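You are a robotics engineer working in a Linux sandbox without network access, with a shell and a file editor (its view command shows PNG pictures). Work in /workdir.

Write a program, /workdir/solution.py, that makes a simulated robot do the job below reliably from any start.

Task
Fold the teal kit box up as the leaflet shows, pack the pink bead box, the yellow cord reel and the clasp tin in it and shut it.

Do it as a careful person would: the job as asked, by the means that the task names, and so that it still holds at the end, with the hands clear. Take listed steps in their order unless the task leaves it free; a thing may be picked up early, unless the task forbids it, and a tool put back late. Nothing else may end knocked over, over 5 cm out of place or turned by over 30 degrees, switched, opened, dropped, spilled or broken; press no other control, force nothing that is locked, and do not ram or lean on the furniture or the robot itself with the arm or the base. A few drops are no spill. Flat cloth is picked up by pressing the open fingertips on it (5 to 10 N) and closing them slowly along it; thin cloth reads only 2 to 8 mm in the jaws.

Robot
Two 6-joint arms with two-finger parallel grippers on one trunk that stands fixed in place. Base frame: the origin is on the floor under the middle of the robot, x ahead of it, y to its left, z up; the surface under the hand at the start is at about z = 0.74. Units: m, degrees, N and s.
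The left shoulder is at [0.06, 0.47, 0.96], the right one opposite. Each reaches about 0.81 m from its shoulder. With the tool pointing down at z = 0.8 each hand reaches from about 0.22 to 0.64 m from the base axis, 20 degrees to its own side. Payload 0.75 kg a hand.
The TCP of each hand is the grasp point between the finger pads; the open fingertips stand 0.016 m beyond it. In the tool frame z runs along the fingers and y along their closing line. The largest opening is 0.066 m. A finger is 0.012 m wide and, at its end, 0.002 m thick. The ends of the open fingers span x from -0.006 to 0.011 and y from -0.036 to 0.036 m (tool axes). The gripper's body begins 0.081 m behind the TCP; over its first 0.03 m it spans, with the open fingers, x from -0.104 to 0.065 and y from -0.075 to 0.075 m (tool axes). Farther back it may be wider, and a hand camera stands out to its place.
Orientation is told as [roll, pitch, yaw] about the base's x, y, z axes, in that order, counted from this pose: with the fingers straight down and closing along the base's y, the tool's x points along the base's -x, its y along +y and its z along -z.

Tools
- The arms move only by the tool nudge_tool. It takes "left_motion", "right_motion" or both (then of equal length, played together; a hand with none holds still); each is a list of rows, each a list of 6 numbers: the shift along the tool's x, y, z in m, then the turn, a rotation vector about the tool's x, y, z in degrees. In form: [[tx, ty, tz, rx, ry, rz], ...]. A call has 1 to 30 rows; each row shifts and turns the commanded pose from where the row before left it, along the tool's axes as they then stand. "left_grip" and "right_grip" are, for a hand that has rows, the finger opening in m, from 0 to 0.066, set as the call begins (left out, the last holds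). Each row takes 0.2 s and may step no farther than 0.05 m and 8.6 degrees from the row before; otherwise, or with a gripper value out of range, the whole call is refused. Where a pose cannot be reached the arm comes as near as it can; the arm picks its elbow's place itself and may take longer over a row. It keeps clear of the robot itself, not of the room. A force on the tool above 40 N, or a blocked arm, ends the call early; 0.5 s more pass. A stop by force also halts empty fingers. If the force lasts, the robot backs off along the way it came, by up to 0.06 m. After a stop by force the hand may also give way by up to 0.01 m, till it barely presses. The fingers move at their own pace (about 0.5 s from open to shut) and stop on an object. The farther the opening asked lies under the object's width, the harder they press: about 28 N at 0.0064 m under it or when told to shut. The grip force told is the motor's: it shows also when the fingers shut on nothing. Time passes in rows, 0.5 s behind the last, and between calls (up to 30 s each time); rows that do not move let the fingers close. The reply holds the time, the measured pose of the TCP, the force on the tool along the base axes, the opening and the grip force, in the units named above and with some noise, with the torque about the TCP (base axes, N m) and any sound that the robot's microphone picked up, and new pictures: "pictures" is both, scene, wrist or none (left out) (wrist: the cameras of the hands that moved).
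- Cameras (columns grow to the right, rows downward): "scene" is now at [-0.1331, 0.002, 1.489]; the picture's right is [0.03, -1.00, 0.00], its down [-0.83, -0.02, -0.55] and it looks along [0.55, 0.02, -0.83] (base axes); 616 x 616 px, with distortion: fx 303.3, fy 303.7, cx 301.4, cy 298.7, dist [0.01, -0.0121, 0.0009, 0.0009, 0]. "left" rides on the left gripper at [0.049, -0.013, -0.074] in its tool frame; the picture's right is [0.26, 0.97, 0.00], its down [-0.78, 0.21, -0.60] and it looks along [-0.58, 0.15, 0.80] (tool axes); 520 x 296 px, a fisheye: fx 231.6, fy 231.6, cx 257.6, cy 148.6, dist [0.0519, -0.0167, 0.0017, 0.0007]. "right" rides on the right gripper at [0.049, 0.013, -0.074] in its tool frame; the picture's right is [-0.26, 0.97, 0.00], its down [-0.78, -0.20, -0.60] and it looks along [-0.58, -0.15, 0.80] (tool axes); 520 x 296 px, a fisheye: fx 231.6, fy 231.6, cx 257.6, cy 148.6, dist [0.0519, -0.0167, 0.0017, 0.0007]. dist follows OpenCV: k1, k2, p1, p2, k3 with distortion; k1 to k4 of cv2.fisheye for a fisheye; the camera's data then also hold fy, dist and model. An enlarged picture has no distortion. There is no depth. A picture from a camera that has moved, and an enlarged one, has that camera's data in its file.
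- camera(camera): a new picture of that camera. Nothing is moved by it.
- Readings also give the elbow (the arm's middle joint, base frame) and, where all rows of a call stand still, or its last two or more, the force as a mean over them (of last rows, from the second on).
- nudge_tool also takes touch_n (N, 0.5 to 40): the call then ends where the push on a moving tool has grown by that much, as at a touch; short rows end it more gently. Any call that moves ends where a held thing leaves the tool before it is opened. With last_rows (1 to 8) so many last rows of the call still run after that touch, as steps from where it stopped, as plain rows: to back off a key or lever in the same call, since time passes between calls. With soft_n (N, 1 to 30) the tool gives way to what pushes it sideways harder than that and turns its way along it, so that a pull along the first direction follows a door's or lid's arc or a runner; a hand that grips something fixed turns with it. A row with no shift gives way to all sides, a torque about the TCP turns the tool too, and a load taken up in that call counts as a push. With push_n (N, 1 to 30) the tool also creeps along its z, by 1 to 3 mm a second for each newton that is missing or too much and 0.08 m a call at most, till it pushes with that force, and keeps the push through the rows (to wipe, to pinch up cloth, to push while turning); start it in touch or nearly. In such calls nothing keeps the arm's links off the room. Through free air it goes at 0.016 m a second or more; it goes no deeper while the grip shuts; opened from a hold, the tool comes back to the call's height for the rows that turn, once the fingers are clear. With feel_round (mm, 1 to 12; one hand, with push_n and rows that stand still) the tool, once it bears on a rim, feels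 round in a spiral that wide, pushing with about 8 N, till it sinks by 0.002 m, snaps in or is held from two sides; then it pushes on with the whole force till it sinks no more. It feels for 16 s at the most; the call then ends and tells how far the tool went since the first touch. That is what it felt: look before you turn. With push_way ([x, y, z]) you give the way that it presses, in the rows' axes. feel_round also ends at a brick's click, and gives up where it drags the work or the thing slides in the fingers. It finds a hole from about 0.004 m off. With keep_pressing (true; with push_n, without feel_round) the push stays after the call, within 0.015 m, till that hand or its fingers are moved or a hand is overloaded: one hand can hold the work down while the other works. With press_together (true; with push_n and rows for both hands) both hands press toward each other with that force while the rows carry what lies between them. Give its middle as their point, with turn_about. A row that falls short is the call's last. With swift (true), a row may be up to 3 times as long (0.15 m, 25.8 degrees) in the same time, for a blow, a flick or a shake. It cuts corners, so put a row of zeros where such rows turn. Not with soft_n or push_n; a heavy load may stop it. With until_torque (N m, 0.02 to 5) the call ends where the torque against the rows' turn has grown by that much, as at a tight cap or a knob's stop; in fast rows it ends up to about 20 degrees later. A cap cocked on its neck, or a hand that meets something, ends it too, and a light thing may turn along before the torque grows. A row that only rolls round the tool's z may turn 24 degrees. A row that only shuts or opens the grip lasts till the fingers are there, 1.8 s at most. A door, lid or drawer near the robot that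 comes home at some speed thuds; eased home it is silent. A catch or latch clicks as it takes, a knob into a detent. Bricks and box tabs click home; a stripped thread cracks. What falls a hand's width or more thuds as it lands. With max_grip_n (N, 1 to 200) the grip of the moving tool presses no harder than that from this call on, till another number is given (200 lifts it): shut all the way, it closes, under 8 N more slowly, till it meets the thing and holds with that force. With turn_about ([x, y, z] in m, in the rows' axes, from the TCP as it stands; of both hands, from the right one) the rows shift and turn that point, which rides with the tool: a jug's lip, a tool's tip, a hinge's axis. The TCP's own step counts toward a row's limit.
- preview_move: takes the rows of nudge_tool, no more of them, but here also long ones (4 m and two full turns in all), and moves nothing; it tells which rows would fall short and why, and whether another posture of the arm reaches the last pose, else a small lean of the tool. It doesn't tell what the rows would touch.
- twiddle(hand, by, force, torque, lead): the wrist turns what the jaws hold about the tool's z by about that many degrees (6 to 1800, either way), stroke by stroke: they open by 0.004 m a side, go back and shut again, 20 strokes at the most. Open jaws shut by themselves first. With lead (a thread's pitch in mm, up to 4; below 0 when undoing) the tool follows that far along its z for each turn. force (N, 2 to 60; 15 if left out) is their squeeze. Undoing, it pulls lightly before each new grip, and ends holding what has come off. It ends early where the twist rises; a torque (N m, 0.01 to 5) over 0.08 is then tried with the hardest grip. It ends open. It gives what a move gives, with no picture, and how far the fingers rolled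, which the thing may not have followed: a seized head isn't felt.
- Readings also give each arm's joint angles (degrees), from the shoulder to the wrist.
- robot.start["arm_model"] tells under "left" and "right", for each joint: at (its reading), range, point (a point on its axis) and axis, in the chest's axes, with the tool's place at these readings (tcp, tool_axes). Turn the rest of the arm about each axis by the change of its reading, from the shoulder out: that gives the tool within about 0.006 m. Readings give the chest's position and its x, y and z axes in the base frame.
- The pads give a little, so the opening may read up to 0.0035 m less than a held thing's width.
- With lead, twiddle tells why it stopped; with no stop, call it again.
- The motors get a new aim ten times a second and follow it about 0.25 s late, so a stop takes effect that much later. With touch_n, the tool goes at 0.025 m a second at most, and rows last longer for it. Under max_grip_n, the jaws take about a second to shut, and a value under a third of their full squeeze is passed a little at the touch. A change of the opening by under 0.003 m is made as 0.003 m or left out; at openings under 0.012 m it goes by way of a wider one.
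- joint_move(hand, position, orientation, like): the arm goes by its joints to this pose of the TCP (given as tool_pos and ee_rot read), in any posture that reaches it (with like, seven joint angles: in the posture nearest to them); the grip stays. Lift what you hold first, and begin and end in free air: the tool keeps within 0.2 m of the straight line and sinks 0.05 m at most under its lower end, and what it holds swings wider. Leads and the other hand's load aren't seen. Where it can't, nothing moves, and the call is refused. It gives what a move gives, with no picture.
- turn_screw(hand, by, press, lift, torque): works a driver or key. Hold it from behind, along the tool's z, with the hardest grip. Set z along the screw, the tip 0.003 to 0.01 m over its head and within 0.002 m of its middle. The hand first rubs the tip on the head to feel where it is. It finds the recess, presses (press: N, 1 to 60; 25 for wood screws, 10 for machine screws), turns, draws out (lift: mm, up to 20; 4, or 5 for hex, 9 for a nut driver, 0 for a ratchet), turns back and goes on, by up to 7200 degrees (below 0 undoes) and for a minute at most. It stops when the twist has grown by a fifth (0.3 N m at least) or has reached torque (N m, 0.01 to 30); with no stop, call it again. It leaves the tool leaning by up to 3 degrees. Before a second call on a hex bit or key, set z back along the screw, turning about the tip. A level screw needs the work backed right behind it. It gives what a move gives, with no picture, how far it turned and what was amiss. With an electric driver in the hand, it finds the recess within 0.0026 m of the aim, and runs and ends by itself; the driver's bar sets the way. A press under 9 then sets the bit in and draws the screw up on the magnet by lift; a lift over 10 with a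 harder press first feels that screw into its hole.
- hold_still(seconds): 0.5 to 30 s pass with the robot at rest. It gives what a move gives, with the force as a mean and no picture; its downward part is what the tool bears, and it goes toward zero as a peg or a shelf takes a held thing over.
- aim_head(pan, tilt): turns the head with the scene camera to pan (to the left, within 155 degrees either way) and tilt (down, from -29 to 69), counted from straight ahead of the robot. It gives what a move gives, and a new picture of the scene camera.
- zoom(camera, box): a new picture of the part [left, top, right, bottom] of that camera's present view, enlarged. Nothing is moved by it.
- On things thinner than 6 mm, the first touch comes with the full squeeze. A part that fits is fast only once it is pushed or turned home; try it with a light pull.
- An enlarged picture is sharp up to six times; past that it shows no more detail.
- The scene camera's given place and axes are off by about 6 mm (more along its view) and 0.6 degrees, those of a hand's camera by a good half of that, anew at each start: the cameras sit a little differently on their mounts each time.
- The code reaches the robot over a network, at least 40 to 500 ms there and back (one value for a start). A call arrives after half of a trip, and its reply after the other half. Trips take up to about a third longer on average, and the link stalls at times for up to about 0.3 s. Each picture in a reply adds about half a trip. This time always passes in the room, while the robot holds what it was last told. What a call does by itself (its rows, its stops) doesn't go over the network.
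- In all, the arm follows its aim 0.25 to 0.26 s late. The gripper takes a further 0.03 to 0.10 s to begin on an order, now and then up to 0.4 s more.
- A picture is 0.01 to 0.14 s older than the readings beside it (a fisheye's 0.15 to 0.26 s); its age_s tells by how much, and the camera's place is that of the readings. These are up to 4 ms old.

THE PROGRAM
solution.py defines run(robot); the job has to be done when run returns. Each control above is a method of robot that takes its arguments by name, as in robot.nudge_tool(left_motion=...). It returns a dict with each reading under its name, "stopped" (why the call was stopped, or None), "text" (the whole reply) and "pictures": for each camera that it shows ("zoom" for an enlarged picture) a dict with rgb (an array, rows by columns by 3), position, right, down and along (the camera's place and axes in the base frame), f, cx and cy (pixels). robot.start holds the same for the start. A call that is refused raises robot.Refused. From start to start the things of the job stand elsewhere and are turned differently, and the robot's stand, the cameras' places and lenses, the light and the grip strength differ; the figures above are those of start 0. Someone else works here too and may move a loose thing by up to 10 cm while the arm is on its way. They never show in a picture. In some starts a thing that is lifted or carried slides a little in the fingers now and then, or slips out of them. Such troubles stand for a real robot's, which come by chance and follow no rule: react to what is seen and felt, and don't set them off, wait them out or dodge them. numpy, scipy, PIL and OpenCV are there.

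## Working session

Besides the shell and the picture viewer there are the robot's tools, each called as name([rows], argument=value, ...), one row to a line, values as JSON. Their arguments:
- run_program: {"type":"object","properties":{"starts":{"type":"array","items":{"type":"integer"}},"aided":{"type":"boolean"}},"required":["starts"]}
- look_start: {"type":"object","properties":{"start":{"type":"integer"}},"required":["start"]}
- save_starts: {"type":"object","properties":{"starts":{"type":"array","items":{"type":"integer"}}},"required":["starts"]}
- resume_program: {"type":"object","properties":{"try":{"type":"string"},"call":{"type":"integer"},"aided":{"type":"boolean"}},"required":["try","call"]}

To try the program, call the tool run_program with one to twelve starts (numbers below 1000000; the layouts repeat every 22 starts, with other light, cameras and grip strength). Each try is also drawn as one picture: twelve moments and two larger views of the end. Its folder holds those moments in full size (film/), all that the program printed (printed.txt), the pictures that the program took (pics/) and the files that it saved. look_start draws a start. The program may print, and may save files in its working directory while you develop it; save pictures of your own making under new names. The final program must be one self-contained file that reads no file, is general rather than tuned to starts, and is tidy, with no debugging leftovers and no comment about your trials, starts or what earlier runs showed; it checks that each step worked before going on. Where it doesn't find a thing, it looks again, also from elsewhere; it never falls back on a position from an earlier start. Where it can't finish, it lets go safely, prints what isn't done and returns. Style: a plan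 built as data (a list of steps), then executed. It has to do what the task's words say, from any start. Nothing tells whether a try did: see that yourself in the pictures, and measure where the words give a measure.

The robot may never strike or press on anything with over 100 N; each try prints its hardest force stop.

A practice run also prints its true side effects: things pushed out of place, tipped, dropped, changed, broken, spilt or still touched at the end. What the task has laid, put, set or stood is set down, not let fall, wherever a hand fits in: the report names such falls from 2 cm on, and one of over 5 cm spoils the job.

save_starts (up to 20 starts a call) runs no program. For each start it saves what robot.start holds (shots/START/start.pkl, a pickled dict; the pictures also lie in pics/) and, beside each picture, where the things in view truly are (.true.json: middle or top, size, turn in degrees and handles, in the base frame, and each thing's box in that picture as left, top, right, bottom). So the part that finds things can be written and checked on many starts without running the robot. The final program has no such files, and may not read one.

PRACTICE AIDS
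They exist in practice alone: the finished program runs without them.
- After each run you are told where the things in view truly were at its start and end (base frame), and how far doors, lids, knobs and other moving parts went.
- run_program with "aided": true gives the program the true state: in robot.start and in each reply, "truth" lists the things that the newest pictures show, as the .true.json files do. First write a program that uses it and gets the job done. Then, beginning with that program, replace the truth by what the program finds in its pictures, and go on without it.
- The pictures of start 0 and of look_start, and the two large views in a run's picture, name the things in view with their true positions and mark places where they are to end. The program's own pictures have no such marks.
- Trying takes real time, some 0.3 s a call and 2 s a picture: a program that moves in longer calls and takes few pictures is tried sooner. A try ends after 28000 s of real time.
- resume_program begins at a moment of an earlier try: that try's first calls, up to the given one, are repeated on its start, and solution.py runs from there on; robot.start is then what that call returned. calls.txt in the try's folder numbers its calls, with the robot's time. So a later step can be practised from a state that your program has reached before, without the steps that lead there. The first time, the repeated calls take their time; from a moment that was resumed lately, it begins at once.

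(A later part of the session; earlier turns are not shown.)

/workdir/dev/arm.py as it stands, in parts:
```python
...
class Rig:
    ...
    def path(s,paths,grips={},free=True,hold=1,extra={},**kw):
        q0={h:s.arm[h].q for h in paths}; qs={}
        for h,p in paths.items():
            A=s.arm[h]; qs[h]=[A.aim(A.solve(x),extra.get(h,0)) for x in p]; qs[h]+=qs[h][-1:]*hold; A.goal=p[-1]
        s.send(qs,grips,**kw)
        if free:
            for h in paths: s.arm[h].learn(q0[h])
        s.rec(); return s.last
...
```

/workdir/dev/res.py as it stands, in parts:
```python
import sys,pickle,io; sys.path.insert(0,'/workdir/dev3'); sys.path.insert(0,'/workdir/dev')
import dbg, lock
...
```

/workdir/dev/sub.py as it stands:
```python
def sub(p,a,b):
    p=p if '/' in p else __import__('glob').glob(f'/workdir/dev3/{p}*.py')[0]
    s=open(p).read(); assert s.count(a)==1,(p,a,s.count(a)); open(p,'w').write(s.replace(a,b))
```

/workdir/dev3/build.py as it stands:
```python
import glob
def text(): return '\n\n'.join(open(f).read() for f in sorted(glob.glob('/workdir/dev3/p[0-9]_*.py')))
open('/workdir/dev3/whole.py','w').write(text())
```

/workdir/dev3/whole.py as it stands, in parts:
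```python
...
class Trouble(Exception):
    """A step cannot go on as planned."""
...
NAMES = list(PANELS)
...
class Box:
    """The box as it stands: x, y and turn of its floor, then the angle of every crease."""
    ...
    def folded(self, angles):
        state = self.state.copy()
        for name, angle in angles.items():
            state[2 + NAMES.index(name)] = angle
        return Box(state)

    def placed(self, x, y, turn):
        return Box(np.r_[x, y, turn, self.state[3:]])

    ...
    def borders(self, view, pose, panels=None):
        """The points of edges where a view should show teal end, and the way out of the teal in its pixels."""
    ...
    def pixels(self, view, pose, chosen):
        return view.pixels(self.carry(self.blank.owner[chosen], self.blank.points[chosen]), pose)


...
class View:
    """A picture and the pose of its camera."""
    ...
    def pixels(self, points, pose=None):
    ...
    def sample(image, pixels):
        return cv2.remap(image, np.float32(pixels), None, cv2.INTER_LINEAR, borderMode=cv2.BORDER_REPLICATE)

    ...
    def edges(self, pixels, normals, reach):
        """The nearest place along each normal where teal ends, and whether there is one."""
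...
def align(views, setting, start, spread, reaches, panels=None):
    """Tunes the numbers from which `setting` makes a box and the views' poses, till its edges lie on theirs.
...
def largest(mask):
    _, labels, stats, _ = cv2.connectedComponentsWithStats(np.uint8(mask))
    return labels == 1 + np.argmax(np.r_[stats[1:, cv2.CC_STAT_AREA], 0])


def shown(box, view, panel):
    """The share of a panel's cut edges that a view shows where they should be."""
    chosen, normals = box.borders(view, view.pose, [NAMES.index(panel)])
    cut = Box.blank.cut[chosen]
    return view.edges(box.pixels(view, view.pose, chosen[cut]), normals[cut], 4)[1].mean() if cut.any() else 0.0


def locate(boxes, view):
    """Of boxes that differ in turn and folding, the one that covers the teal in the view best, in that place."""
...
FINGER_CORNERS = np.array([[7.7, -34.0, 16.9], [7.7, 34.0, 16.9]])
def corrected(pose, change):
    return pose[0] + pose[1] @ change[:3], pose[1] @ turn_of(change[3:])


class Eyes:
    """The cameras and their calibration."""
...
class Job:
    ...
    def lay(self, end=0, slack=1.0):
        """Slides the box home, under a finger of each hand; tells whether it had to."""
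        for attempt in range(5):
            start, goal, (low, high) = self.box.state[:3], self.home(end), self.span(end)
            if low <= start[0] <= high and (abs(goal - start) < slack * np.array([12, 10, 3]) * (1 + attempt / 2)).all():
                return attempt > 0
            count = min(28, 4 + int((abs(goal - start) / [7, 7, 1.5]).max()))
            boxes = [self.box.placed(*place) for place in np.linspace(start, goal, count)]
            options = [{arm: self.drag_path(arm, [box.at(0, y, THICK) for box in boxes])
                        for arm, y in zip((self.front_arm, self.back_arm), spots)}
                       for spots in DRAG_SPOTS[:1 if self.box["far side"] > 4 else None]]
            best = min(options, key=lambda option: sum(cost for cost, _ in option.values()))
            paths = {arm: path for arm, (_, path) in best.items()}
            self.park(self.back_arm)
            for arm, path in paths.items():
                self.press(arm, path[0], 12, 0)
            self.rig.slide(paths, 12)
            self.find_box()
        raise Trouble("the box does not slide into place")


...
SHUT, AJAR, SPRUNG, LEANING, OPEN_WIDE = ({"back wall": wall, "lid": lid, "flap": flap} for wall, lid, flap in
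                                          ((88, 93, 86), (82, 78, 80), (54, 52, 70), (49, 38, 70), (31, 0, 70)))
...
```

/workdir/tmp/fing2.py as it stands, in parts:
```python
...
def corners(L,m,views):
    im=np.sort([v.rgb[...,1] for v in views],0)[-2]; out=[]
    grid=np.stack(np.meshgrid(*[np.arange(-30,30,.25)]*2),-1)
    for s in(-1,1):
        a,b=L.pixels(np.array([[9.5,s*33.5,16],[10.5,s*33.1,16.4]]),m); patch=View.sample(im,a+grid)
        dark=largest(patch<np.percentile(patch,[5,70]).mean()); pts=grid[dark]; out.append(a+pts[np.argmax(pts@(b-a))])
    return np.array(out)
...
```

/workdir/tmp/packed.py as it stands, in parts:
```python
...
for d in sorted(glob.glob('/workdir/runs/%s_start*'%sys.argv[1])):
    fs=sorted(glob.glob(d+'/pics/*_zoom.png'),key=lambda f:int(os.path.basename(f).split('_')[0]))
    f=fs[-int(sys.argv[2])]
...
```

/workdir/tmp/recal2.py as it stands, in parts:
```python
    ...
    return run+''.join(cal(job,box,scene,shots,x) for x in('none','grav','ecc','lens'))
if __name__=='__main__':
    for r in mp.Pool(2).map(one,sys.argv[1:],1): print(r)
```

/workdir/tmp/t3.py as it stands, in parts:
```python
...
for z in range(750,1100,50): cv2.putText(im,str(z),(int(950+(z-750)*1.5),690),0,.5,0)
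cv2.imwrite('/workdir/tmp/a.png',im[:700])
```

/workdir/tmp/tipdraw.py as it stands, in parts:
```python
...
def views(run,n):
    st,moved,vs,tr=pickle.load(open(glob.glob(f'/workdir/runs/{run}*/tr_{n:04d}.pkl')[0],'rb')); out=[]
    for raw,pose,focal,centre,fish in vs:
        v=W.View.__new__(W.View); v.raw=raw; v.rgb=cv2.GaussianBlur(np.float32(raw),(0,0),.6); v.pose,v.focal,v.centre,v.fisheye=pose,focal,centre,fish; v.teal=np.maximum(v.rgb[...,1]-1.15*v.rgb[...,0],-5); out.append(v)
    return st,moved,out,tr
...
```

View /workdir/tmp/ends.png

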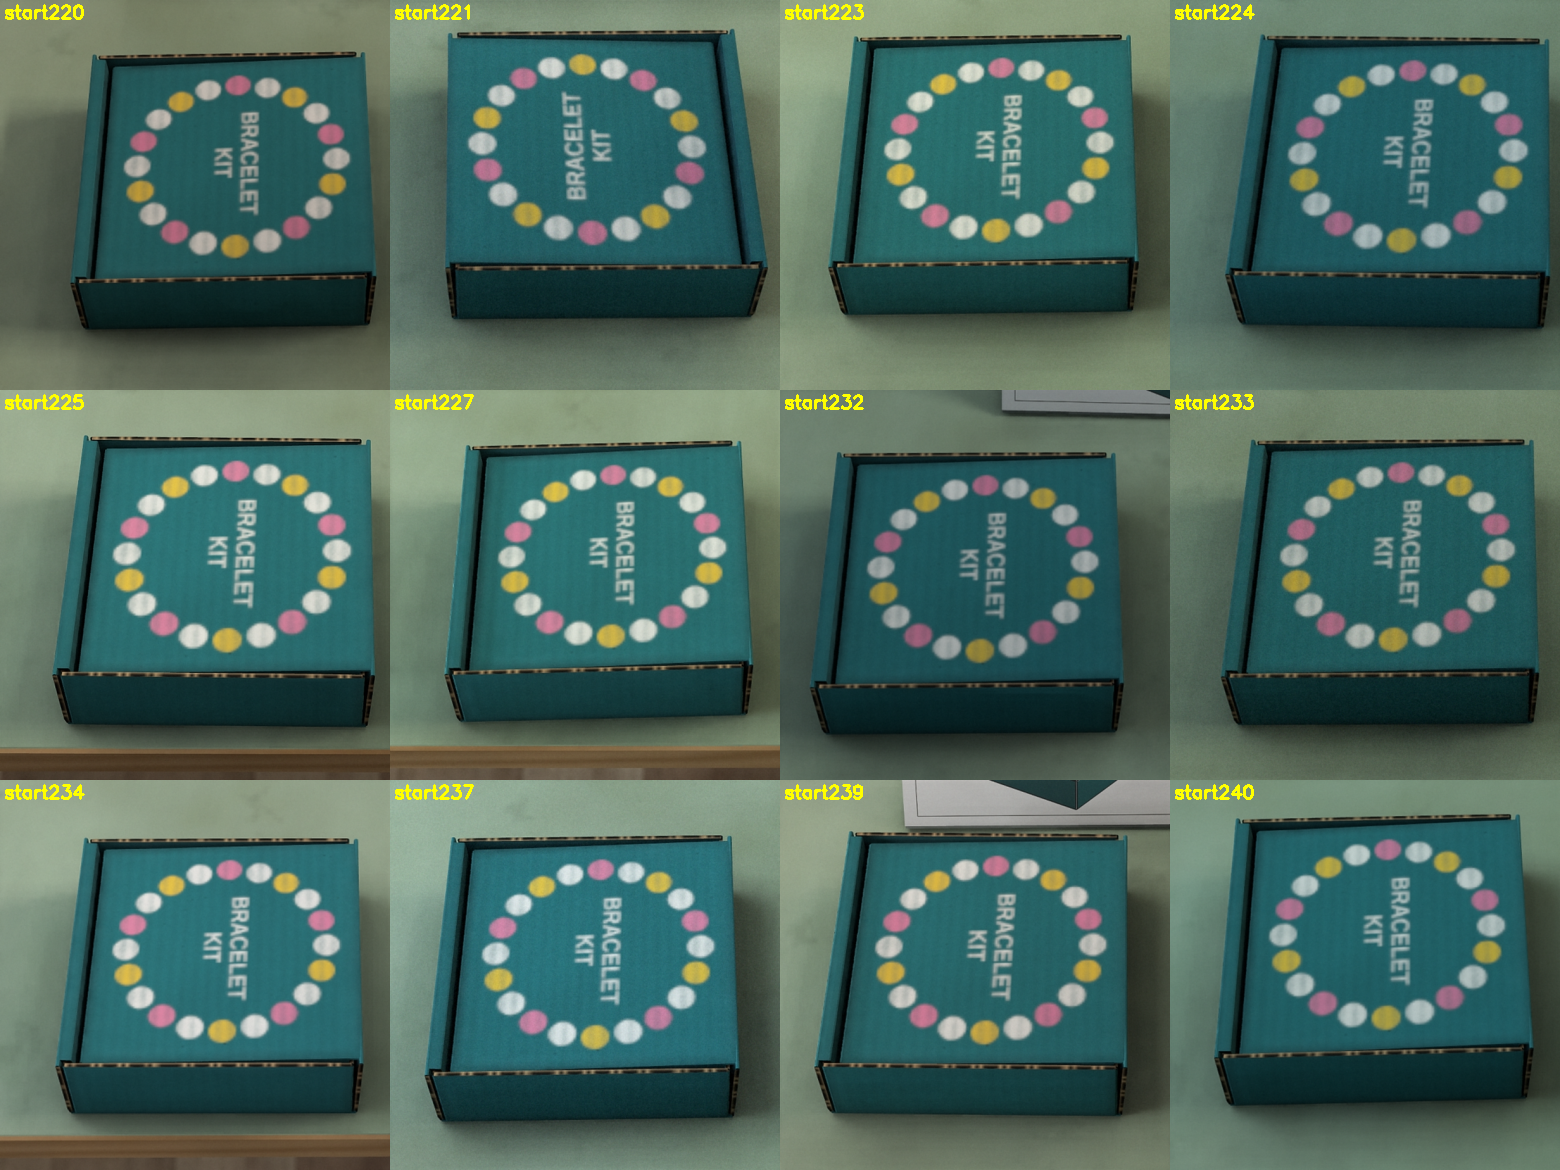

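```bash
cd /workdir; cat > tmp/lidchk.py <<'EOF'
import sys,glob,json,os; sys.path.insert(0,'/workdir/dev3')
from whole import *
def load(f):
    d=json.load(open(f[:-3]+'json')); d['rgb']=cv2.imread(f)[...,::-1]; return View(d)
def base(turn):
    b=Box(np.zeros(len(NAMES)+2)).placed(0,0,turn)
    return b.folded({n:90 for n in NAMES[1:]})
def zooms(d): return sorted(glob.glob(d+'/pics/*_zoom.png'),key=lambda f:int(os.path.basename(f).split('_')[0]))
def fit(d,k=-1):
    fs=zooms(d); wide,view=load(fs[k-1]),load(fs[k]); n=int(d.split('start')[-1])
    b=base(0 if n%22==1 else 180)
    rough=locate([b.folded(a).placed(0,0,b.turn+t) for t in range(-16,17,8) for a in [SHUT,AJAR,SPRUNG,LEANING,OPEN_WIDE]],wide)
    num=align([view],lambda p:(rough.placed(*p),[view.pose]),rough.state[:3],np.array([20,20,5.]),(20,10,5,3))[0]
    return rough.placed(*num),view
if __name__=='__main__':
  ims=[]
  for d in sorted(glob.glob('runs/099_start*')+glob.glob('runs/11[34]_start*')):
    if d.endswith('099_start113'): continue
    box,view=fit(d); b=box.folded(SHUT)
    print(d[5:],box['lid'],[round(shown(b,view,e+' side'),2) for e in('far','near')],end=' | ')
    if d[-3:] in('220','232','233'):
        im=cv2.imread(zooms(d)[-1])
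        for e in('far','near'):
            ch,nm=b.borders(view,view.pose,[NAMES.index(e+' side')]); cut=Box.blank.cut[ch]
            px=b.pixels(view,view.pose,ch[cut]); f,g=view.edges(px,nm[cut],4)
            for p,ok in zip(px,g): cv2.circle(im,tuple(np.int32(p)),2,(0,255,0) if ok else (0,0,255),-1)
        ims.append(cv2.resize(im,(520,520)))
  cv2.imwrite('tmp/a.png',np.hstack(ims))
EOF
python3 tmp/lidchk.py
```

```text
099_start110 93.0 [np.float64(0.62), np.float64(0.95)] | 099_start111 93.0 [np.float64(1.0), np.float64(0.94)] | 099_start112 93.0 [np.float64(0.31), np.float64(0.9)] | 099_start114 93.0 [np.float64(0.6), np.float64(0.94)] | 099_start115 93.0 [np.float64(0.36), np.float64(0.95)] | 099_start117 93.0 [np.float64(0.0), np.float64(0.97)] | 099_start122 93.0 [np.float64(0.98), np.float64(0.96)] | 099_start123 93.0 [np.float64(0.81), np.float64(0.96)] | 099_start124 93.0 [np.float64(1.0), np.float64(0.95)] | 099_start129 93.0 [np.float64(0.04), np.float64(0.96)] | 099_start130 93.0 [np.float64(0.0), np.float64(0.95)] | 113_start200 93.0 [np.float64(1.0), np.float64(0.95)] | 113_start201 93.0 [np.float64(0.0), np.float64(0.97)] | 113_start204 93.0 [np.float64(1.0), np.float64(0.93)] | 113_start206 93.0 [np.float64(0.0), np.float64(0.97)] | 113_start207 93.0 [np.float64(0.94), np.float64(0.95)] | 113_start208 93.0 [np.float64(0.98), np.float64(0.94)] | 113_start209 93.0 [np.float64(0.96), np.float64(0.97)] | 113_start213 93.0 [np.float64(0.13), np.float64(0.96)] | 113_start214 93.0 [np.float64(1.0), np.float64(0.97)] | 113_start215 93.0 [np.float64(0.74), np.float64(0.97)] | 113_start216 93.0 [np.float64(0.06), np.float64(0.95)] | 113_start219 93.0 [np.float64(0.09), np.float64(0.94)] | 114_start220 93.0 [np.float64(0.0), np.float64(0.94)] | 114_start221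 93.0 [np.float64(0.36), np.float64(0.96)] | 114_start223 93.0 [np.float64(0.98), np.float64(0.97)] | 114_start224 93.0 [np.float64(1.0), np.float64(0.95)] | 114_start225 93.0 [np.float64(1.0), np.float64(0.96)] | 114_start227 93.0 [np.float64(0.98), np.float64(0.96)] | 114_start232 93.0 [np.float64(0.96), np.float64(0.95)] | 114_start233 93.0 [np.float64(0.98), np.float64(0.92)] | 114_start234 93.0 [np.float64(0.0), np.float64(0.95)] | 114_start237 93.0 [np.float64(0.98), np.float64(0.95)] | 114_start239 93.0 [np.float64(0.96), np.float64(0.95)] | 114_start240 93.0 [np.float64(1.0), np.float64(0.95)] | 
```

View /workdir/tmp/a.png

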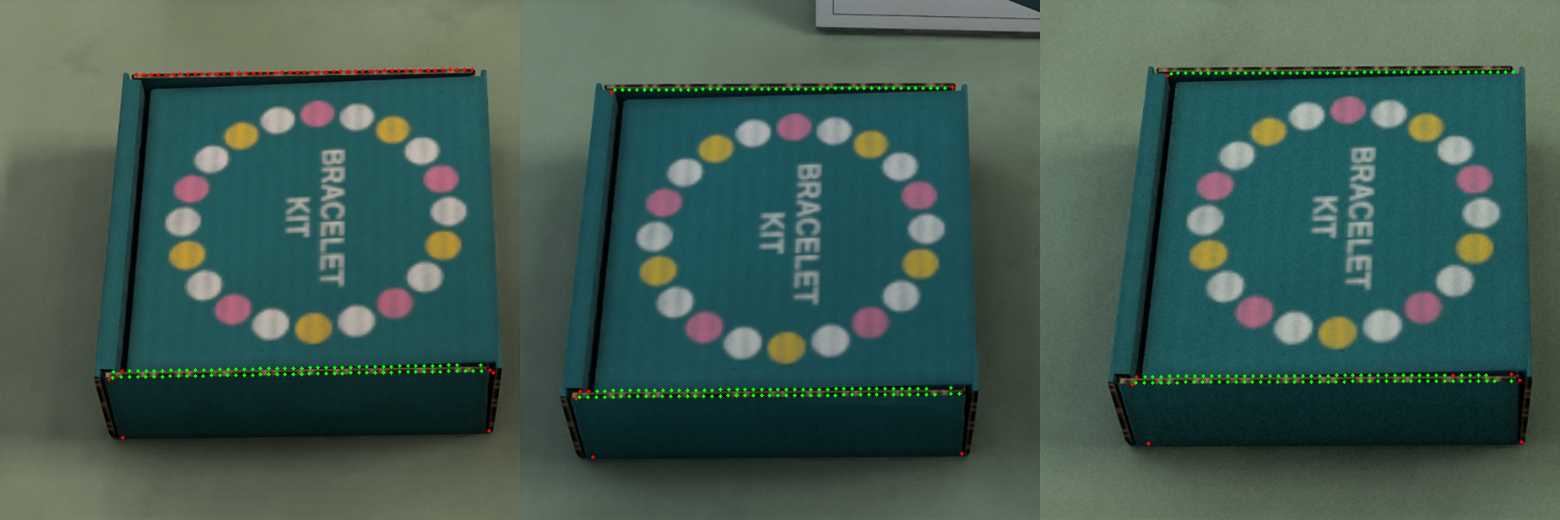

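```bash
cd /workdir; cat > tmp/lidchk2.py <<'EOF'
import sys; sys.path.insert(0,'tmp')
from lidchk import *
np.set_printoptions(precision=0,suppress=True,linewidth=220)
for d in ['runs/114_start220','runs/114_start234','runs/113_start201','runs/114_start232']:
    box,view=fit(d); b=box.folded(SHUT)
    ch,nm=b.borders(view,view.pose,[NAMES.index('far side')]); cut=Box.blank.cut[ch]; px=b.pixels(view,view.pose,ch[cut]); nm=nm[cut]
    print(d,[int(100*view.edges(px+o*nm,nm,4)[1].mean()) for o in range(-10,11,2)])
    st=np.arange(-16,11.)
    print('  teal ',np.median(View.sample(view.teal,px[:,None]+st[:,None]*nm[:,None]),0))
    print('  green',np.median(View.sample(view.rgb[...,1],px[:,None]+st[:,None]*nm[:,None]),0))
EOF
python3 tmp/lidchk2.py; grep -n "shown(" dev3/p*.py
```

```text
runs/114_start220 [42, 85, 82, 55, 44, 0, 0, 0, 0, 0, 0]
  teal  [38. 36. 32. 27. 21. 16. 16. 16. 16. 16. 13.  7. -3. -5. -5. -5. -5. -5. -5. -5. -5. -5. -5. -5. -5. -5. -5.]
  green [ 78.  76.  73.  59.  40.  27.  27.  28.  28.  27.  26.  28.  48.  68.  63.  42.  42.  67. 106. 126. 128. 127. 127. 127. 127. 127. 127.]
runs/114_start234 [97, 100, 100, 95, 51, 0, 0, 0, 0, 0, 0]
  teal  [51. 48. 44. 37. 30. 24. 22. 22. 21. 20. 14.  3. -5. -5. -5. -5. -5. -5. -5. -5. -5. -5. -5. -5. -5. -5. -5.]
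  green [100.  98.  97.  85.  62.  40.  39.  40.  39.  41.  45.  58.  79.  85.  67.  52.  69. 118. 153. 160. 158. 158. 157. 157. 157. 157. 157.]
runs/113_start201 [97, 97, 87, 61, 2, 0, 0, 0, 0, 0, 0]
  teal  [38. 32. 26. 21. 19. 20. 20. 19. 17. 12.  1. -5. -5. -5. -5. -4. -3. -2. -0.  1.  1.  1.  1.  1.  1.  1.  1.]
  green [ 76.  69.  45.  30.  31.  30.  31.  32.  33.  36.  52.  70.  69.  55.  46.  74. 105. 126. 130. 130. 130. 131. 131. 131. 131. 131. 131.]
runs/114_start232 [0, 4, 12, 97, 97, 95, 68, 22, 0, 0, 0]
  teal  [45. 44. 44. 43. 42. 41. 39. 36. 31. 26. 21. 19. 18. 18. 18. 16. 12.  2. -5. -5. -5. -5. -4. -4. -2.  1.  2.]
  green [ 80.  79.  77.  76.  75.  73.  72.  69.  60.  45.  29.  27.  28.  28.  28.  28.  31.  44.  62.  63.  47.  41.  61.  91. 115. 119. 119.]
dev3/p3_sight.py:124:def shown(box, view, panel):
dev3/p6_fold.py:431:    return min(shown(job.box.folded(SHUT), view, f"{end} side") for end in ENDS.values()) > 0.65
```

```bash
cd /workdir; cat > tmp/lidchk3.py <<'EOF'
import sys; sys.path.insert(0,'tmp')
from lidchk import *
def shown2(box, view, panel):
    chosen, normals = box.borders(view, view.pose, [NAMES.index(panel)])
    cut = Box.blank.cut[chosen]
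    if not cut.any(): return 0
    across = box.pixels(view, view.pose, chosen[cut])[:, None] + np.arange(-10, 17)[:, None] * normals[cut, None]
    teal, green = view.sample(view.teal, across), view.sample(view.rgb[..., 1], across)
    bare = (teal < 6) & (green < 0.8 * green.max(1, keepdims=True))
    return ((bare.sum(1) >= 3) & (teal.max(1) > 12)).mean()
out=[];neg=[]
for d in sorted(glob.glob('runs/099_start*')+glob.glob('runs/11[34]_start*')):
    if d.endswith('099_start113'): continue
    box,view=fit(d); b=box.folded(SHUT)
    out.append('%s %.2f %.2f'%(d[-3:],*[shown2(b,view,e+' side') for e in('far','near')]))
    if not d.endswith('220'):
      for k in (-3,-4):
        v=load(zooms(d)[k]); neg.append('%.2f'%min(shown2(b,v,e+' side') for e in('far','near')))
print(' | '.join(out)); print('lid not yet shut (79 deg):',neg[::2]); print('lid not yet shut (60 deg):',neg[1::2])
EOF
python3 tmp/lidchk3.py
cat > tmp/tipchk.py <<'EOF'
import sys; sys.path.insert(0,'tmp')
from lidchk import *
np.set_printoptions(precision=1,suppress=True,linewidth=220)
MOUNT={s:(np.array([49,13.*k,-74]),Rotation.from_matrix(np.column_stack([[-.26*k,.97,0],[-.78,-.2*k,-.6],[-.58,-.15*k,.8]])).as_matrix()) for s,k in(('right',1),('left',-1))}
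def pics(d,s): return sorted(glob.glob(d+'/pics/*_%s.png'%s),key=lambda f:int(os.path.basename(f).split('_')[0]))
def tips(views,mount,dump=None):
    lens=views[0]; corners=[]
    fingers = np.sort([view.rgb[..., 1] for view in views], 0)[-2]
    window = np.stack(np.meshgrid(*[np.arange(-34, 34, 0.25)] * 2), -1)
    for corner in FINGER_CORNERS:
        middle, beyond = lens.pixels(np.array([corner, corner + [1, -0.4 * np.sign(corner[1]), 0.4]]), mount)
        patch = View.sample(fingers, middle + window)
        m=largest(patch < np.percentile(patch, [5, 70]).mean()); dark = window[m]
        c=dark[np.argmax(dark @ (beyond - middle))]; corners.append(middle + c)
        if dump is not None:
            im=cv2.cvtColor(np.uint8(patch),cv2.COLOR_GRAY2BGR); im[m,2]=120; cv2.circle(im,tuple(np.int32((c+34)*4)),3,(0,255,0),-1); dump.append(im)
    fit = least_squares(lambda shift: (lens.pixels(FINGER_CORNERS, corrected(mount, np.r_[shift, 0, 0, 0])) - corners).ravel(),np.zeros(3))
    return fit.x,abs(fit.fun).max()
if __name__=='__main__':
  r=[]
  for d in sorted(glob.glob('runs/099_start*')+glob.glob('runs/11[34]_start*')):
    r.append(d[-3:]+' '+' '.join('%.1f'%tips([load(f) for f in pics(d,s)[1:15]],MOUNT[s])[1] for s in('left','right')))
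  print(' | '.join(r))
  d='runs/114_start227'; print([os.path.basename(f) for f in pics(d,'right')[:31]]); D=[]
  for sl in (slice(1,15),slice(15,29)): print(tips([load(f) for f in pics(d,'right')[sl]],MOUNT['right'],D))
  cv2.imwrite('tmp/a.png',np.hstack(D))
EOF
python3 tmp/tipchk.py
```

```text
110 0.94 0.86 | 111 0.98 0.93 | 112 1.00 0.97 | 114 1.00 0.94 | 115 0.79 0.89 | 117 0.49 0.89 | 122 0.98 0.86 | 123 0.94 0.90 | 124 1.00 0.87 | 129 0.90 0.85 | 130 0.96 0.88 | 200 0.98 0.95 | 201 0.98 0.89 | 204 0.98 0.88 | 206 0.88 0.89 | 207 0.98 0.92 | 208 0.96 0.92 | 209 1.00 0.86 | 213 0.98 0.94 | 214 1.00 0.89 | 215 0.98 0.89 | 216 0.94 0.94 | 219 0.96 0.83 | 220 1.00 0.98 | 221 0.96 0.89 | 223 1.00 0.86 | 224 0.98 0.85 | 225 1.00 0.88 | 227 0.96 0.88 | 232 0.96 0.91 | 233 0.94 0.95 | 234 0.98 0.93 | 237 0.98 0.91 | 239 0.98 0.87 | 240 0.96 0.90
lid not yet shut (79 deg): ['0.04', '0.88', '1.00', '0.79', '0.60', '0.07', '0.04', '0.87', '0.72', '0.00', '0.08', '0.36', '0.77', '0.92', '0.95', '0.91', '0.80', '0.04', '0.68', '0.00', '0.22', '0.08', '0.80', '0.90', '0.76', '0.63', '1.00', '0.04', '0.96', '0.96', '0.17', '0.04', '0.64', '0.17']
lid not yet shut (60 deg): ['0.06', '0.04', '0.06', '0.06', '0.11', '0.04', '0.04', '0.04', '0.06', '0.06', '0.06', '0.09', '0.06', '0.06', '0.06', '0.04', '0.13', '0.06', '0.02', '0.02', '0.04', '0.04', '0.06', '0.04', '0.04', '0.02', '0.06', '0.06', '0.06', '0.04', '0.06', '0.06', '0.06', '0.06']
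110 0.3 0.0 | 111 0.5 0.2 | 112 0.1 0.7 | 113 0.2 0.9 | 114 0.6 0.6 | 115 0.5 0.1 | 117 0.2 0.5 | 122 0.3 0.1 | 123 0.2 0.3 | 124 0.9 0.2 | 129 0.2 0.1 | 130 0.4 0.7 | 200 0.7 0.3 | 201 0.2 0.0 | 204 0.1 0.6 | 206 0.3 0.3 | 207 0.3 0.1 | 208 0.5 0.6 | 209 0.0 0.4 | 213 0.4 0.7 | 214 0.1 0.2 | 215 0.7 0.4 | 216 0.6 0.2 | 219 0.2 0.5 | 220 0.2 0.1 | 221 0.5 0.4 | 223 0.5 0.1 | 224 0.2 0.8 | 225 0.5 0.4 | 227 0.1 7.0 | 232 0.2 0.5 | 233 0.2 0.2 | 234 0.4 0.5 | 237 0.1 0.4 | 239 0.4 0.4 | 240 0.6 0.6
['000_right.png', '045_right.png', '047_right.png', '049_right.png', '051_right.png', '054_right.png', '056_right.png', '059_right.png', '061_right.png', '063_right.png', '066_right.png', '068_right.png', '070_right.png', '073_right.png', '075_right.png', '123_right.png', '125_right.png', '128_right.png', '130_right.png', '132_right.png', '134_right.png', '137_right.png', '139_right.png', '141_right.png', '143_right.png', '146_right.png', '148_right.png', '150_right.png', '152_right.png', '585_right.png', '587_right.png']
(array([ -9.7,  22. , -40.2]), np.float64(7.044090038217661))
(array([ 0.9,  5.6, -3.9]), np.float64(0.06513695776564532))
```

View /workdir/tmp/a.png

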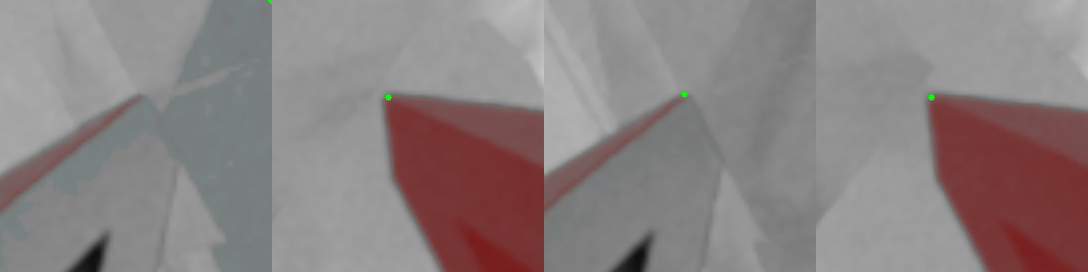

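```bash
cd /workdir; cat > tmp/lidchk4.py <<'EOF'
import sys; sys.path.insert(0,'tmp')
from lidchk import *
def shown2(box, view, panel, shifts):
    chosen, normals = box.borders(view, view.pose, [NAMES.index(panel)])
    cut = Box.blank.cut[chosen]
    if not cut.any(): return 0
    px=box.pixels(view, view.pose, chosen[cut]); nm=normals[cut]
    return max(view.edges(px+s*nm,nm,4)[1].mean() for s in shifts)
out=[];neg=[]
for d in sorted(glob.glob('runs/099_start*')+glob.glob('runs/11[34]_start*')):
    if d.endswith('099_start113'): continue
    box,view=fit(d); b=box.folded(SHUT); S=range(-10,5,2)
    out.append('%.2f'%min(shown2(b,view,e+' side',S) for e in('far','near')))
    if not d.endswith('220'):
      for k in (-3,-4):
        v=load(zooms(d)[k]); neg.append('%.2f'%min(shown2(b,v,e+' side',S) for e in('far','near')))
print('shut:',*out); print('83 deg:',*neg[::2]); print('60 deg:',*neg[1::2])
EOF
python3 tmp/lidchk4.py
cat > tmp/tipchk2.py <<'EOF'
import sys; sys.path.insert(0,'tmp')
import tipchk; from tipchk import *
import inspect
src=inspect.getsource(tipchk.tips).replace('dump=None','rank,dump=None').replace('[-2]','[rank]'); exec(src)
res={r:[] for r in(-2,-3,-4,-5)}
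for d in sorted(glob.glob('runs/099_start*')+glob.glob('runs/11[34]_start*')):
  for s in('left','right'):
    V=[load(f) for f in pics(d,s)[1:15]]
    for r in res: x,e=tips(V,MOUNT[s],r); res[r].append(np.r_[x,e])
    if d.endswith('227') and s=='right': print([res[r][-1] for r in res])
ok=np.array(res[-2])[:,3]<3
for r in res:
    a=np.array(res[r]); dd=np.abs(a-np.array(res[-2]))[ok][:,:3].max(1); good=a[ok][:,3]<1.5
    print(r,'residual>1.5:',(a[:,3]>1.5).sum(),'shift vs rank -2 (accepted ones): median %.2f max %.2f'%(np.median(dd[good]),dd[good].max()))
EOF
python3 tmp/tipchk2.py
```

```text
shut: 0.96 0.95 0.97 0.95 0.47 0.97 0.96 0.96 0.96 0.96 0.96 0.95 0.97 0.94 0.98 0.96 0.96 0.97 0.96 0.97 0.97 0.95 0.95 0.85 0.96 0.97 0.96 0.97 0.97 0.96 0.95 0.95 0.96 0.95 0.96
83 deg: 0.04 0.96 0.61 0.90 0.00 0.96 0.04 0.92 0.89 0.04 0.90 0.91 0.90 0.53 0.91 0.96 0.94 0.64 0.91 0.00 0.00 0.88 0.95 0.93 0.91 0.91 0.90 0.04 0.65 0.88 0.90 0.62 0.56 0.35
60 deg: 0.15 0.17 0.15 0.13 0.15 0.23 0.11 0.17 0.13 0.11 0.15 0.13 0.15 0.13 0.15 0.10 0.13 0.15 0.13 0.13 0.13 0.15 0.15 0.15 0.13 0.15 0.13 0.17 0.13 0.11 0.19 0.17 0.11 0.13
[array([ -9.7,  22. , -40.2,   7. ]), array([ 1.1,  5.2, -3.8,  0.3]), array([ 1.1,  5.1, -3.5,  0.1]), array([ 0.8,  5.3, -4.4,  0.4])]
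-2 residual>1.5: 1 shift vs rank -2 (accepted ones): median 0.00 max 0.00
-3 residual>1.5: 0 shift vs rank -2 (accepted ones): median 0.23 max 1.06
-4 residual>1.5: 0 shift vs rank -2 (accepted ones): median 0.30 max 0.95
-5 residual>1.5: 0 shift vs rank -2 (accepted ones): median 0.20 max 0.86
```

```bash
cd /workdir; cat > tmp/lidchk5.py <<'EOF'
import sys; sys.path.insert(0,'tmp')
from lidchk import *
np.set_printoptions(precision=0,suppress=True,linewidth=220)
ims=[]
for d,k in (('runs/099_start115',-1),('runs/099_start117',-1),('runs/099_start111',-3)):
    box,view=fit(d); b=box.folded(SHUT); view=load(zooms(d)[k])
    ch,nm=b.borders(view,view.pose,[NAMES.index('far side')]); cut=Box.blank.cut[ch]; px=b.pixels(view,view.pose,ch[cut]); nm=nm[cut]
    print(d,len(px),[int(100*view.edges(px+o*nm,nm,4)[1].mean()) for o in range(-16,7,2)])
    st=np.arange(-20,7.)
    print('  teal ',np.median(View.sample(view.teal,px[:,None]+st[:,None]*nm[:,None]),0))
    im=cv2.imread(zooms(d)[k])
    for p in px: cv2.circle(im,tuple(np.int32(p)),2,(0,0,255),-1)
    ims.append(cv2.resize(im,(400,400)))
cv2.imwrite('tmp/a.png',np.hstack(ims))
EOF
python3 tmp/lidchk5.py; tail -3 runs/099_start115/printed.txt
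```

```text
runs/099_start115 47 [0, 0, 0, 0, 0, 8, 14, 27, 36, 46, 34, 89]
  teal  [50. 50. 51. 51. 51. 50. 50. 50. 50. 49. 49. 48. 48. 47. 46. 46. 45. 44. 43. 41. 36. 30. 23. 18. 18. 18. 18.]
runs/099_start117 47 [48, 91, 100, 100, 80, 42, 0, 0, 0, 0, 0, 0]
  teal  [45. 40. 33. 27. 21. 19. 20. 19. 18. 16. 13.  2. -5. -5. -5. -5. -5. -3. -0.  2.  4.  4.  4.  4.  4.  4.  4.]
runs/099_start111 23 [0, 0, 0, 0, 0, 4, 100, 100, 100, 100, 0, 0]
  teal  [45. 43. 42. 40. 38. 37. 34. 30. 26. 22. 18. 17. 18. 18. 18. 19. 19. 20. 18. 13.  2. -5. -5. -5. -5. -5. -5.]
done: pack the yellow cord reel
done: pack the clasp tin
done: shut the lid
```

View /workdir/tmp/a.png

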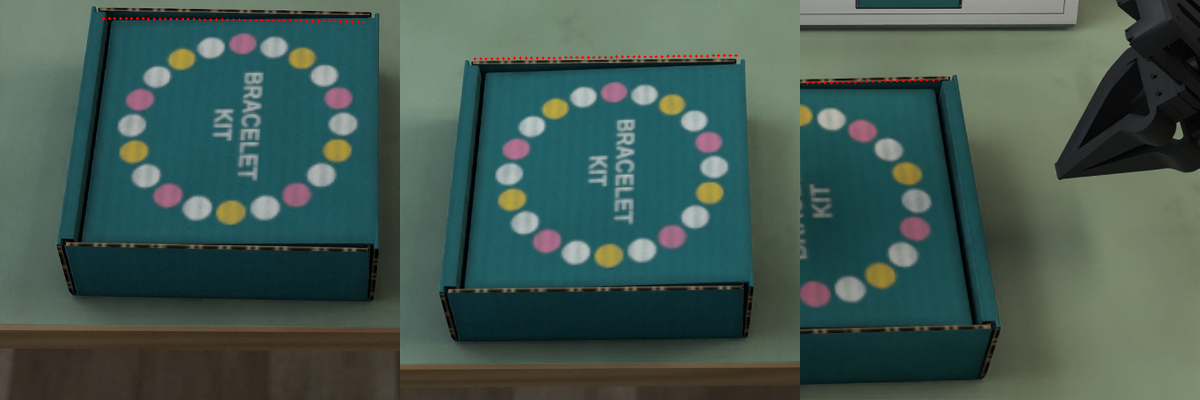

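```bash
cd /workdir; cat > /tmp/ed.py <<'EOF'
import sys
sys.path.insert(0,'dev')
from sub import sub
sub('p3', '''    """The share of a panel's cut edges that a view shows where they should be."""
    chosen, normals = box.borders(view, view.pose, [NAMES.index(panel)])
    cut = Box.blank.cut[chosen]
    return view.edges(box.pixels(view, view.pose, chosen[cut]), normals[cut], 4)[1].mean() if cut.any() else 0.0
''', '''    """The share of a panel's cut edges that a view shows within a few pixels of where they should be."""
    chosen, normals = box.borders(view, view.pose, [NAMES.index(panel)])
    cut = Box.blank.cut[chosen]
    if not cut.any():
        return 0.0
    pixels, normals = box.pixels(view, view.pose, chosen[cut]), normals[cut]
    return max(view.edges(pixels + shift * normals, normals, 4)[1].mean() for shift in range(-6, 7, 2))
''')
sub('p4', '''    def mount_error(self, arm, views):
        """How far a hand's camera sits from its given place, told by where its views show the open fingertips."""
        lens, mount, corners = self.lenses[arm], self.mounts[arm], []
        fingers = np.sort([view.rgb[..., 1] for view in views], 0)[-2]
        window = np.stack(np.meshgrid(*[np.arange(-34, 34, 0.25)] * 2), -1)
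''', '''    def fit_fingertips(self, arm, fingers):
        """The shift of a hand's camera that explains where a picture shows the open fingertips, dark on light."""
        lens, mount, corners = self.lenses[arm], self.mounts[arm], []
        window = np.stack(np.meshgrid(*[np.arange(-34, 34, 0.25)] * 2), -1)
''')
sub('p4', '''        fit = least_squares(lambda shift: (lens.pixels(FINGER_CORNERS, corrected(mount, np.r_[shift, 0, 0, 0])) - corners).ravel(),
                            np.zeros(3))
        if abs(fit.fun).max() > 3:
            raise Trouble(f"the {arm.name} camera does not show its fingertips")
        return fit.x
''', '''
        def misses(shift):
            return (lens.pixels(FINGER_CORNERS, corrected(mount, np.r_[shift, 0, 0, 0])) - corners).ravel()

        return least_squares(misses, np.zeros(3))

    def mount_error(self, arm, views):
        """How far a hand's camera sits from its given place; the brightest values are left out, as the fingers glint."""
        for fingers in np.sort([view.rgb[..., 1] for view in views], 0)[-2:-7:-1]:
            fit = self.fit_fingertips(arm, fingers)
            if abs(fit.fun).max() < 2:
                return fit.x
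        raise Trouble(f"the {arm.name} camera does not show its fingertips")
''')
EOF
python3 /tmp/ed.py; python3 dev3/build.py; diff dev/final_113.py dev3/whole.py | grep -c '^[<>]'
cat > tmp/t.py <<'EOF'
import sys; sys.path.insert(0,'tmp')
from tipchk import *
class A: name='right'
e=Eyes.__new__(Eyes); V=[load(f) for f in pics('runs/114_start227','right')[1:15]]; e.lenses={A:V[0]}; e.mounts={A:MOUNT['right']}
print(e.mount_error(A,V))
d='runs/114_start220'; box,view=fit(d); print([shown(box.folded(SHUT),view,s+' side') for s in('far','near')])
m=0
for d in sorted(glob.glob('runs/11[34]_start*')):
    if d.endswith('220'): continue
    box,view=fit(d); v=load(zooms(d)[-4]); m=max(m,min(shown(box.folded(SHUT),v,s+' side') for s in('far','near')))
print('highest score of a half open lid',m)
EOF
python3 tmp/t.py; cp dev3/whole.py dev/final_115.py; cp dev3/whole.py solution.py
```

```text
30
[ 1.1  5.2 -3.8]
[np.float64(0.8297872340425532), np.float64(0.9473684210526315)]
highest score of a half open lid 0.19148936170212766
```

run_program(starts=[220,227,441,442,443,446,449,452,455,456,459,460])

```text
start 220: the program ran to its end; ended at 1230 s after 929 calls; force stops 0; side effects: none; picture: runs/115_start220/film.png
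truly, at the start (base frame, m): teal kit box middle [0.422, 0.07, 0.741], turned 150.0 degrees; pink bead box middle [0.323, 0.322, 0.75], turned -119.0 degrees; teal kit box inside top [0.421, 0.068, 0.743], turned 150.0 degrees; yellow cord reel middle [0.531, 0.311, 0.75], turned -78.0 degrees; clasp tin middle [0.506, -0.431, 0.749], turned 104.0 degrees; teal kit box right front ear middle [0.38, 0.224, 0.741], turned to -0.0 degrees (shut 90.0, open 0.0); teal kit box inner wall middle [0.508, 0.219, 0.741], turned to -0.0 degrees (shut 90.0, open 0.0); teal kit box wall top middle [0.494, 0.194, 0.741], turned to -0.0 degrees (shut 90.0, open 0.0); teal kit box right lid wing middle [0.221, -0.074, 0.741], turned to 0.0 degrees (shut 90.0, open 0.0); teal kit box lid middle [0.312, -0.122, 0.741], turned to -0.0 degrees (shut 90.0, open 0.0); teal kit box front wall middle [0.479, 0.168, 0.741], turned to -0.0 degrees (shut 90.0, open 0.0); teal kit box right back ear middle [0.268, 0.029, 0.741], turned to 0.0 degrees (shut 90.0, open 0.0); teal kit box back wall middle [0.366, -0.028, 0.741], turned to -0.0 degrees (shut 90.0, open 0.0); teal kit box right side middle [0.324, 0.126, 0.741], turned to 0.0 degrees (shut 90.0, open 0.0); teal kit box lid flap middle [0.26, -0.212, 0.741], turned to 0.0 degrees (shut 90.0, open 0.0); teal kit box left lid wing middle [0.399, -0.176, 0.741], turned to 0.0 degrees (shut 90.0, open 0.0)
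truly, at the end (base frame, m): teal kit box middle [0.394, 0.064, 0.741], turned -180.0 degrees; teal kit box inside top [0.394, 0.063, 0.743], turned -180.0 degrees; yellow cord reel middle [0.438, 0.074, 0.753], turned -65.0 degrees; teal kit box wall top middle [0.394, 0.148, 0.794], turned to 90.8 degrees (shut 90.0, open 0.0); teal kit box right front ear middle [0.337, 0.147, 0.768], turned to 89.6 degrees (shut 90.0, open 0.0); teal kit box front wall middle [0.394, 0.151, 0.768], turned to 89.5 degrees (shut 90.0, open 0.0); teal kit box inner wall middle [0.394, 0.144, 0.768], turned to 88.4 degrees (shut 90.0, open 0.0); teal kit box lid flap middle [0.394, 0.14, 0.768], turned to 85.8 degrees (shut 90.0, open 0.0); resin bangle middle [0.53, -0.83, 0.889], turned 0.0 degrees; wooden rod middle [0.475, 0.83, 0.825], turned -90.0 degrees
truly, parts that move: teal kit box right front ear turns from 90 (shut) to 0 (open) degrees: -0 at the start, -9.4 to 166.9 on the way, 89.6 at the end; teal kit box inner wall turns from 90 (shut) to 0 (open) degrees: -0 at the start, -0 to 111.2 on the way, 88.4 at the end; teal kit box wall top turns from 90 (shut) to 0 (open) degrees: -0 at the start, -2.3 to 98.3 on the way, 90.8 at the end; teal kit box right lid wing turns from 90 (shut) to 0 (open) degrees: 0 at the start, 0 to 158.2 on the way, 88.4 at the end; teal kit box lid turns from 90 (shut) to 0 (open) degrees: -0 at the start, -1.3 to 94 on the way, 94 at the end; teal kit box front wall turns from 90 (shut) to 0 (open) degrees: -0 at the start, -2.6 to 90.7 on the way, 89.5 at the end; teal kit box right back ear turns from 90 (shut) to 0 (open) degrees: 0 at the start, -9.6 to 166.3 on the way, 89.5 at the end; teal kit box back wall turns from 90 (shut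) to 0 (open) degrees: -0 at the start, -0.6 to 90.5 on the way, 87.7 at the end
done: find and measure the blank
done: clear the work area
done: loosen the inner wall
done: fold the far side up
done: fold the near side up
done: set the far side upright
done: fold the front ears in
done: fold the back ears in
done: check that the work area is clear
done: fold the front wall up and lock the inner wall
done: fold the far wing up
done: fold the near wing up
done: fold the flap up
done: fold the back wall up
done: pack the pink bead box
done: pack the yellow cord reel
done: pack the clasp tin
done: shut the lid

start 227: the program ran to its end; ended at 1299 s after 961 calls; force stops 0; side effects: none; picture: runs/115_start227/film.png
truly, at the start (base frame, m): teal kit box middle [0.493, 0.036, 0.741], turned -179.0 degrees; pink bead box middle [0.445, 0.3, 0.75], turned 83.0 degrees; teal kit box inside top [0.493, 0.034, 0.743], turned -179.0 degrees; yellow cord reel middle [0.688, 0.299, 0.75], turned 67.0 degrees; clasp tin middle [0.388, -0.459, 0.749], turned -107.0 degrees; teal kit box right front ear middle [0.377, 0.146, 0.741], turned to -0.0 degrees (shut 90.0, open 0.0); teal kit box inner wall middle [0.489, 0.208, 0.741], turned to -0.0 degrees (shut 90.0, open 0.0); teal kit box wall top middle [0.489, 0.179, 0.741], turned to -0.0 degrees (shut 90.0, open 0.0); teal kit box front wall middle [0.49, 0.149, 0.741], turned to -0.0 degrees (shut 90.0, open 0.0); teal kit box right side middle [0.38, 0.033, 0.741], turned to -0.0 degrees (shut 90.0, open 0.0); teal kit box left front ear middle [0.603, 0.151, 0.741], turned to -0.0 degrees (shut 90.0, open 0.0); teal kit box right back ear middle [0.383, -0.079, 0.741], turned to 0.0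 degrees (shut 90.0, open 0.0); teal kit box right lid wing middle [0.396, -0.191, 0.741], turned to 0.0 degrees (shut 90.0, open 0.0); teal kit box left side middle [0.606, 0.038, 0.741], turned to -0.0 degrees (shut 90.0, open 0.0); teal kit box back wall middle [0.496, -0.078, 0.741], turned to -0.0 degrees (shut 90.0, open 0.0); teal kit box lid middle [0.498, -0.186, 0.741], turned to 0.0 degrees (shut 90.0, open 0.0)
truly, at the end (base frame, m): teal kit box middle [0.405, 0.056, 0.741], turned 177.0 degrees; teal kit box inside top [0.405, 0.054, 0.743], turned 177.0 degrees; yellow cord reel middle [0.448, 0.067, 0.753], turned 76.0 degrees; teal kit box wall top middle [0.409, 0.14, 0.794], turned to 90.7 degrees (shut 90.0, open 0.0); teal kit box right front ear middle [0.352, 0.142, 0.768], turned to 89.6 degrees (shut 90.0, open 0.0); teal kit box front wall middle [0.409, 0.143, 0.768], turned to 89.5 degrees (shut 90.0, open 0.0); teal kit box inner wall middle [0.409, 0.136, 0.768], turned to 88.6 degrees (shut 90.0, open 0.0); teal kit box lid flap middle [0.409, 0.132, 0.766], turned to 87.1 degrees (shut 90.0, open 0.0)
truly, parts that move: teal kit box right front ear turns from 90 (shut) to 0 (open) degrees: -0 at the start, -7.9 to 164.9 on the way, 89.6 at the end; teal kit box inner wall turns from 90 (shut) to 0 (open) degrees: -0 at the start, -0 to 113.6 on the way, 88.6 at the end; teal kit box wall top turns from 90 (shut) to 0 (open) degrees: -0 at the start, -0 to 98 on the way, 90.7 at the end; teal kit box front wall turns from 90 (shut) to 0 (open) degrees: -0 at the start, -0.3 to 91.2 on the way, 89.5 at the end; teal kit box right side turns from 90 (shut) to 0 (open) degrees: -0 at the start, -0 to 140.7 on the way, 89.5 at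 the end; teal kit box left front ear turns from 90 (shut) to 0 (open) degrees: -0 at the start, -27.6 to 163.2 on the way, 89.6 at the end; teal kit box right back ear turns from 90 (shut) to 0 (open) degrees: 0 at the start, -8 to 165.2 on the way, 89.6 at the end; teal kit box right lid wing turns from 90 (shut) to 0 (open) degrees: 0 at the start, 0 to 160.2 on the way, 88 at the end
done: find and measure the blank
done: clear the work area
done: loosen the inner wall
done: fold the far side up
done: fold the near side up
done: set the far side upright
done: fold the front ears in
done: fold the back ears in
done: check that the work area is clear
done: fold the front wall up and lock the inner wall
done: fold the far wing up
done: fold the near wing up
done: fold the flap up
done: fold the back wall up
done: pack the pink bead box
done: pack the yellow cord reel
done: pack the clasp tin
done: shut the lid

start 441: the program ran to its end; ended at 1458 s after 969 calls; force stops 0; side effects: none; picture: runs/115_start441/film.png
truly, at the start (base frame, m): teal kit box middle [0.351, -0.028, 0.741], turned -12.0 degrees; pink bead box middle [0.333, 0.405, 0.75], turned -164.0 degrees; teal kit box inside top [0.351, -0.026, 0.743], turned -12.0 degrees; yellow cord reel middle [0.632, 0.269, 0.75], turned -134.0 degrees; clasp tin middle [0.389, -0.368, 0.749], turned 93.0 degrees; teal kit box front wall middle [0.328, -0.139, 0.741], turned to -0.0 degrees (shut 90.0, open 0.0); teal kit box wall top middle [0.322, -0.168, 0.741], turned to -0.0 degrees (shut 90.0, open 0.0); teal kit box inner wall middle [0.316, -0.197, 0.741], turned to -0.0 degrees (shut 90.0, open 0.0); teal kit box right front ear middle [0.439, -0.161, 0.741], turned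 to -0.0 degrees (shut 90.0, open 0.0); teal kit box left front ear middle [0.218, -0.116, 0.741], turned to -0.0 degrees (shut 90.0, open 0.0); teal kit box right side middle [0.462, -0.051, 0.741], turned to -0.0 degrees (shut 90.0, open 0.0); teal kit box left side middle [0.24, -0.005, 0.741], turned to -0.0 degrees (shut 90.0, open 0.0); teal kit box back wall middle [0.374, 0.083, 0.741], turned to -0.0 degrees (shut 90.0, open 0.0); teal kit box right back ear middle [0.484, 0.06, 0.741], turned to 0.0 degrees (shut 90.0, open 0.0); teal kit box left back ear middle [0.263, 0.105, 0.741], turned to 0.0 degrees (shut 90.0, open 0.0); teal kit box left lid wing middle [0.295, 0.213, 0.741], turned to 0.0 degrees (shut 90.0, open 0.0)
truly, at the end (base frame, m): teal kit box middle [0.397, -0.064, 0.741], turned -2.0 degrees; teal kit box inside top [0.397, -0.062, 0.743], turned -2.0 degrees; yellow cord reel middle [0.365, -0.017, 0.753], turned 145.0 degrees; resin bangle middle [0.48, -0.78, 0.889], turned 0.0 degrees; teal kit box wall top middle [0.395, -0.147, 0.794], turned to 90.8 degrees (shut 90.0, open 0.0); teal kit box left front ear middle [0.338, -0.145, 0.768], turned to 89.6 degrees (shut 90.0, open 0.0); teal kit box front wall middle [0.395, -0.15, 0.768], turned to 89.5 degrees (shut 90.0, open 0.0); teal kit box inner wall middle [0.395, -0.143, 0.768], turned to 88.4 degrees (shut 90.0, open 0.0); teal kit box lid flap middle [0.395, -0.139, 0.766], turned to 85.3 degrees (shut 90.0, open 0.0)
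truly, parts that move: teal kit box front wall turns from 90 (shut) to 0 (open) degrees: -0 at the start, -0.2 to 91.1 on the way, 89.5 at the end; teal kit box wall top turns from 90 (shut) to 0 (open) degrees: -0 at the start, -0 to 98.1 on the way, 90.8 at the end; teal kit box inner wall turns from 90 (shut) to 0 (open) degrees: -0 at the start, -0 to 101.3 on the way, 88.4 at the end; teal kit box right front ear turns from 90 (shut) to 0 (open) degrees: -0 at the start, -28.7 to 164.5 on the way, 89.6 at the end; teal kit box left front ear turns from 90 (shut) to 0 (open) degrees: -0 at the start, -13 to 166.2 on the way, 89.6 at the end; teal kit box right side turns from 90 (shut) to 0 (open) degrees: -0 at the start, -0 to 149.3 on the way, 89.6 at the end; teal kit box left side turns from 90 (shut) to 0 (open) degrees: -0 at the start, -0 to 142.7 on the way, 89.6 at the end; teal kit box back wall turns from 90 (shut) to 0 (open) degrees: -0 at the start, -0.3 to 90.5 on the way, 87.7 at the end
done: find and measure the blank
done: clear the work area
done: loosen the inner wall
done: fold the far side up
done: fold the near side up
done: set the far side upright
done: fold the front ears in
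done: fold the back ears in
done: check that the work area is clear
done: fold the front wall up and lock the inner wall
done: fold the far wing up
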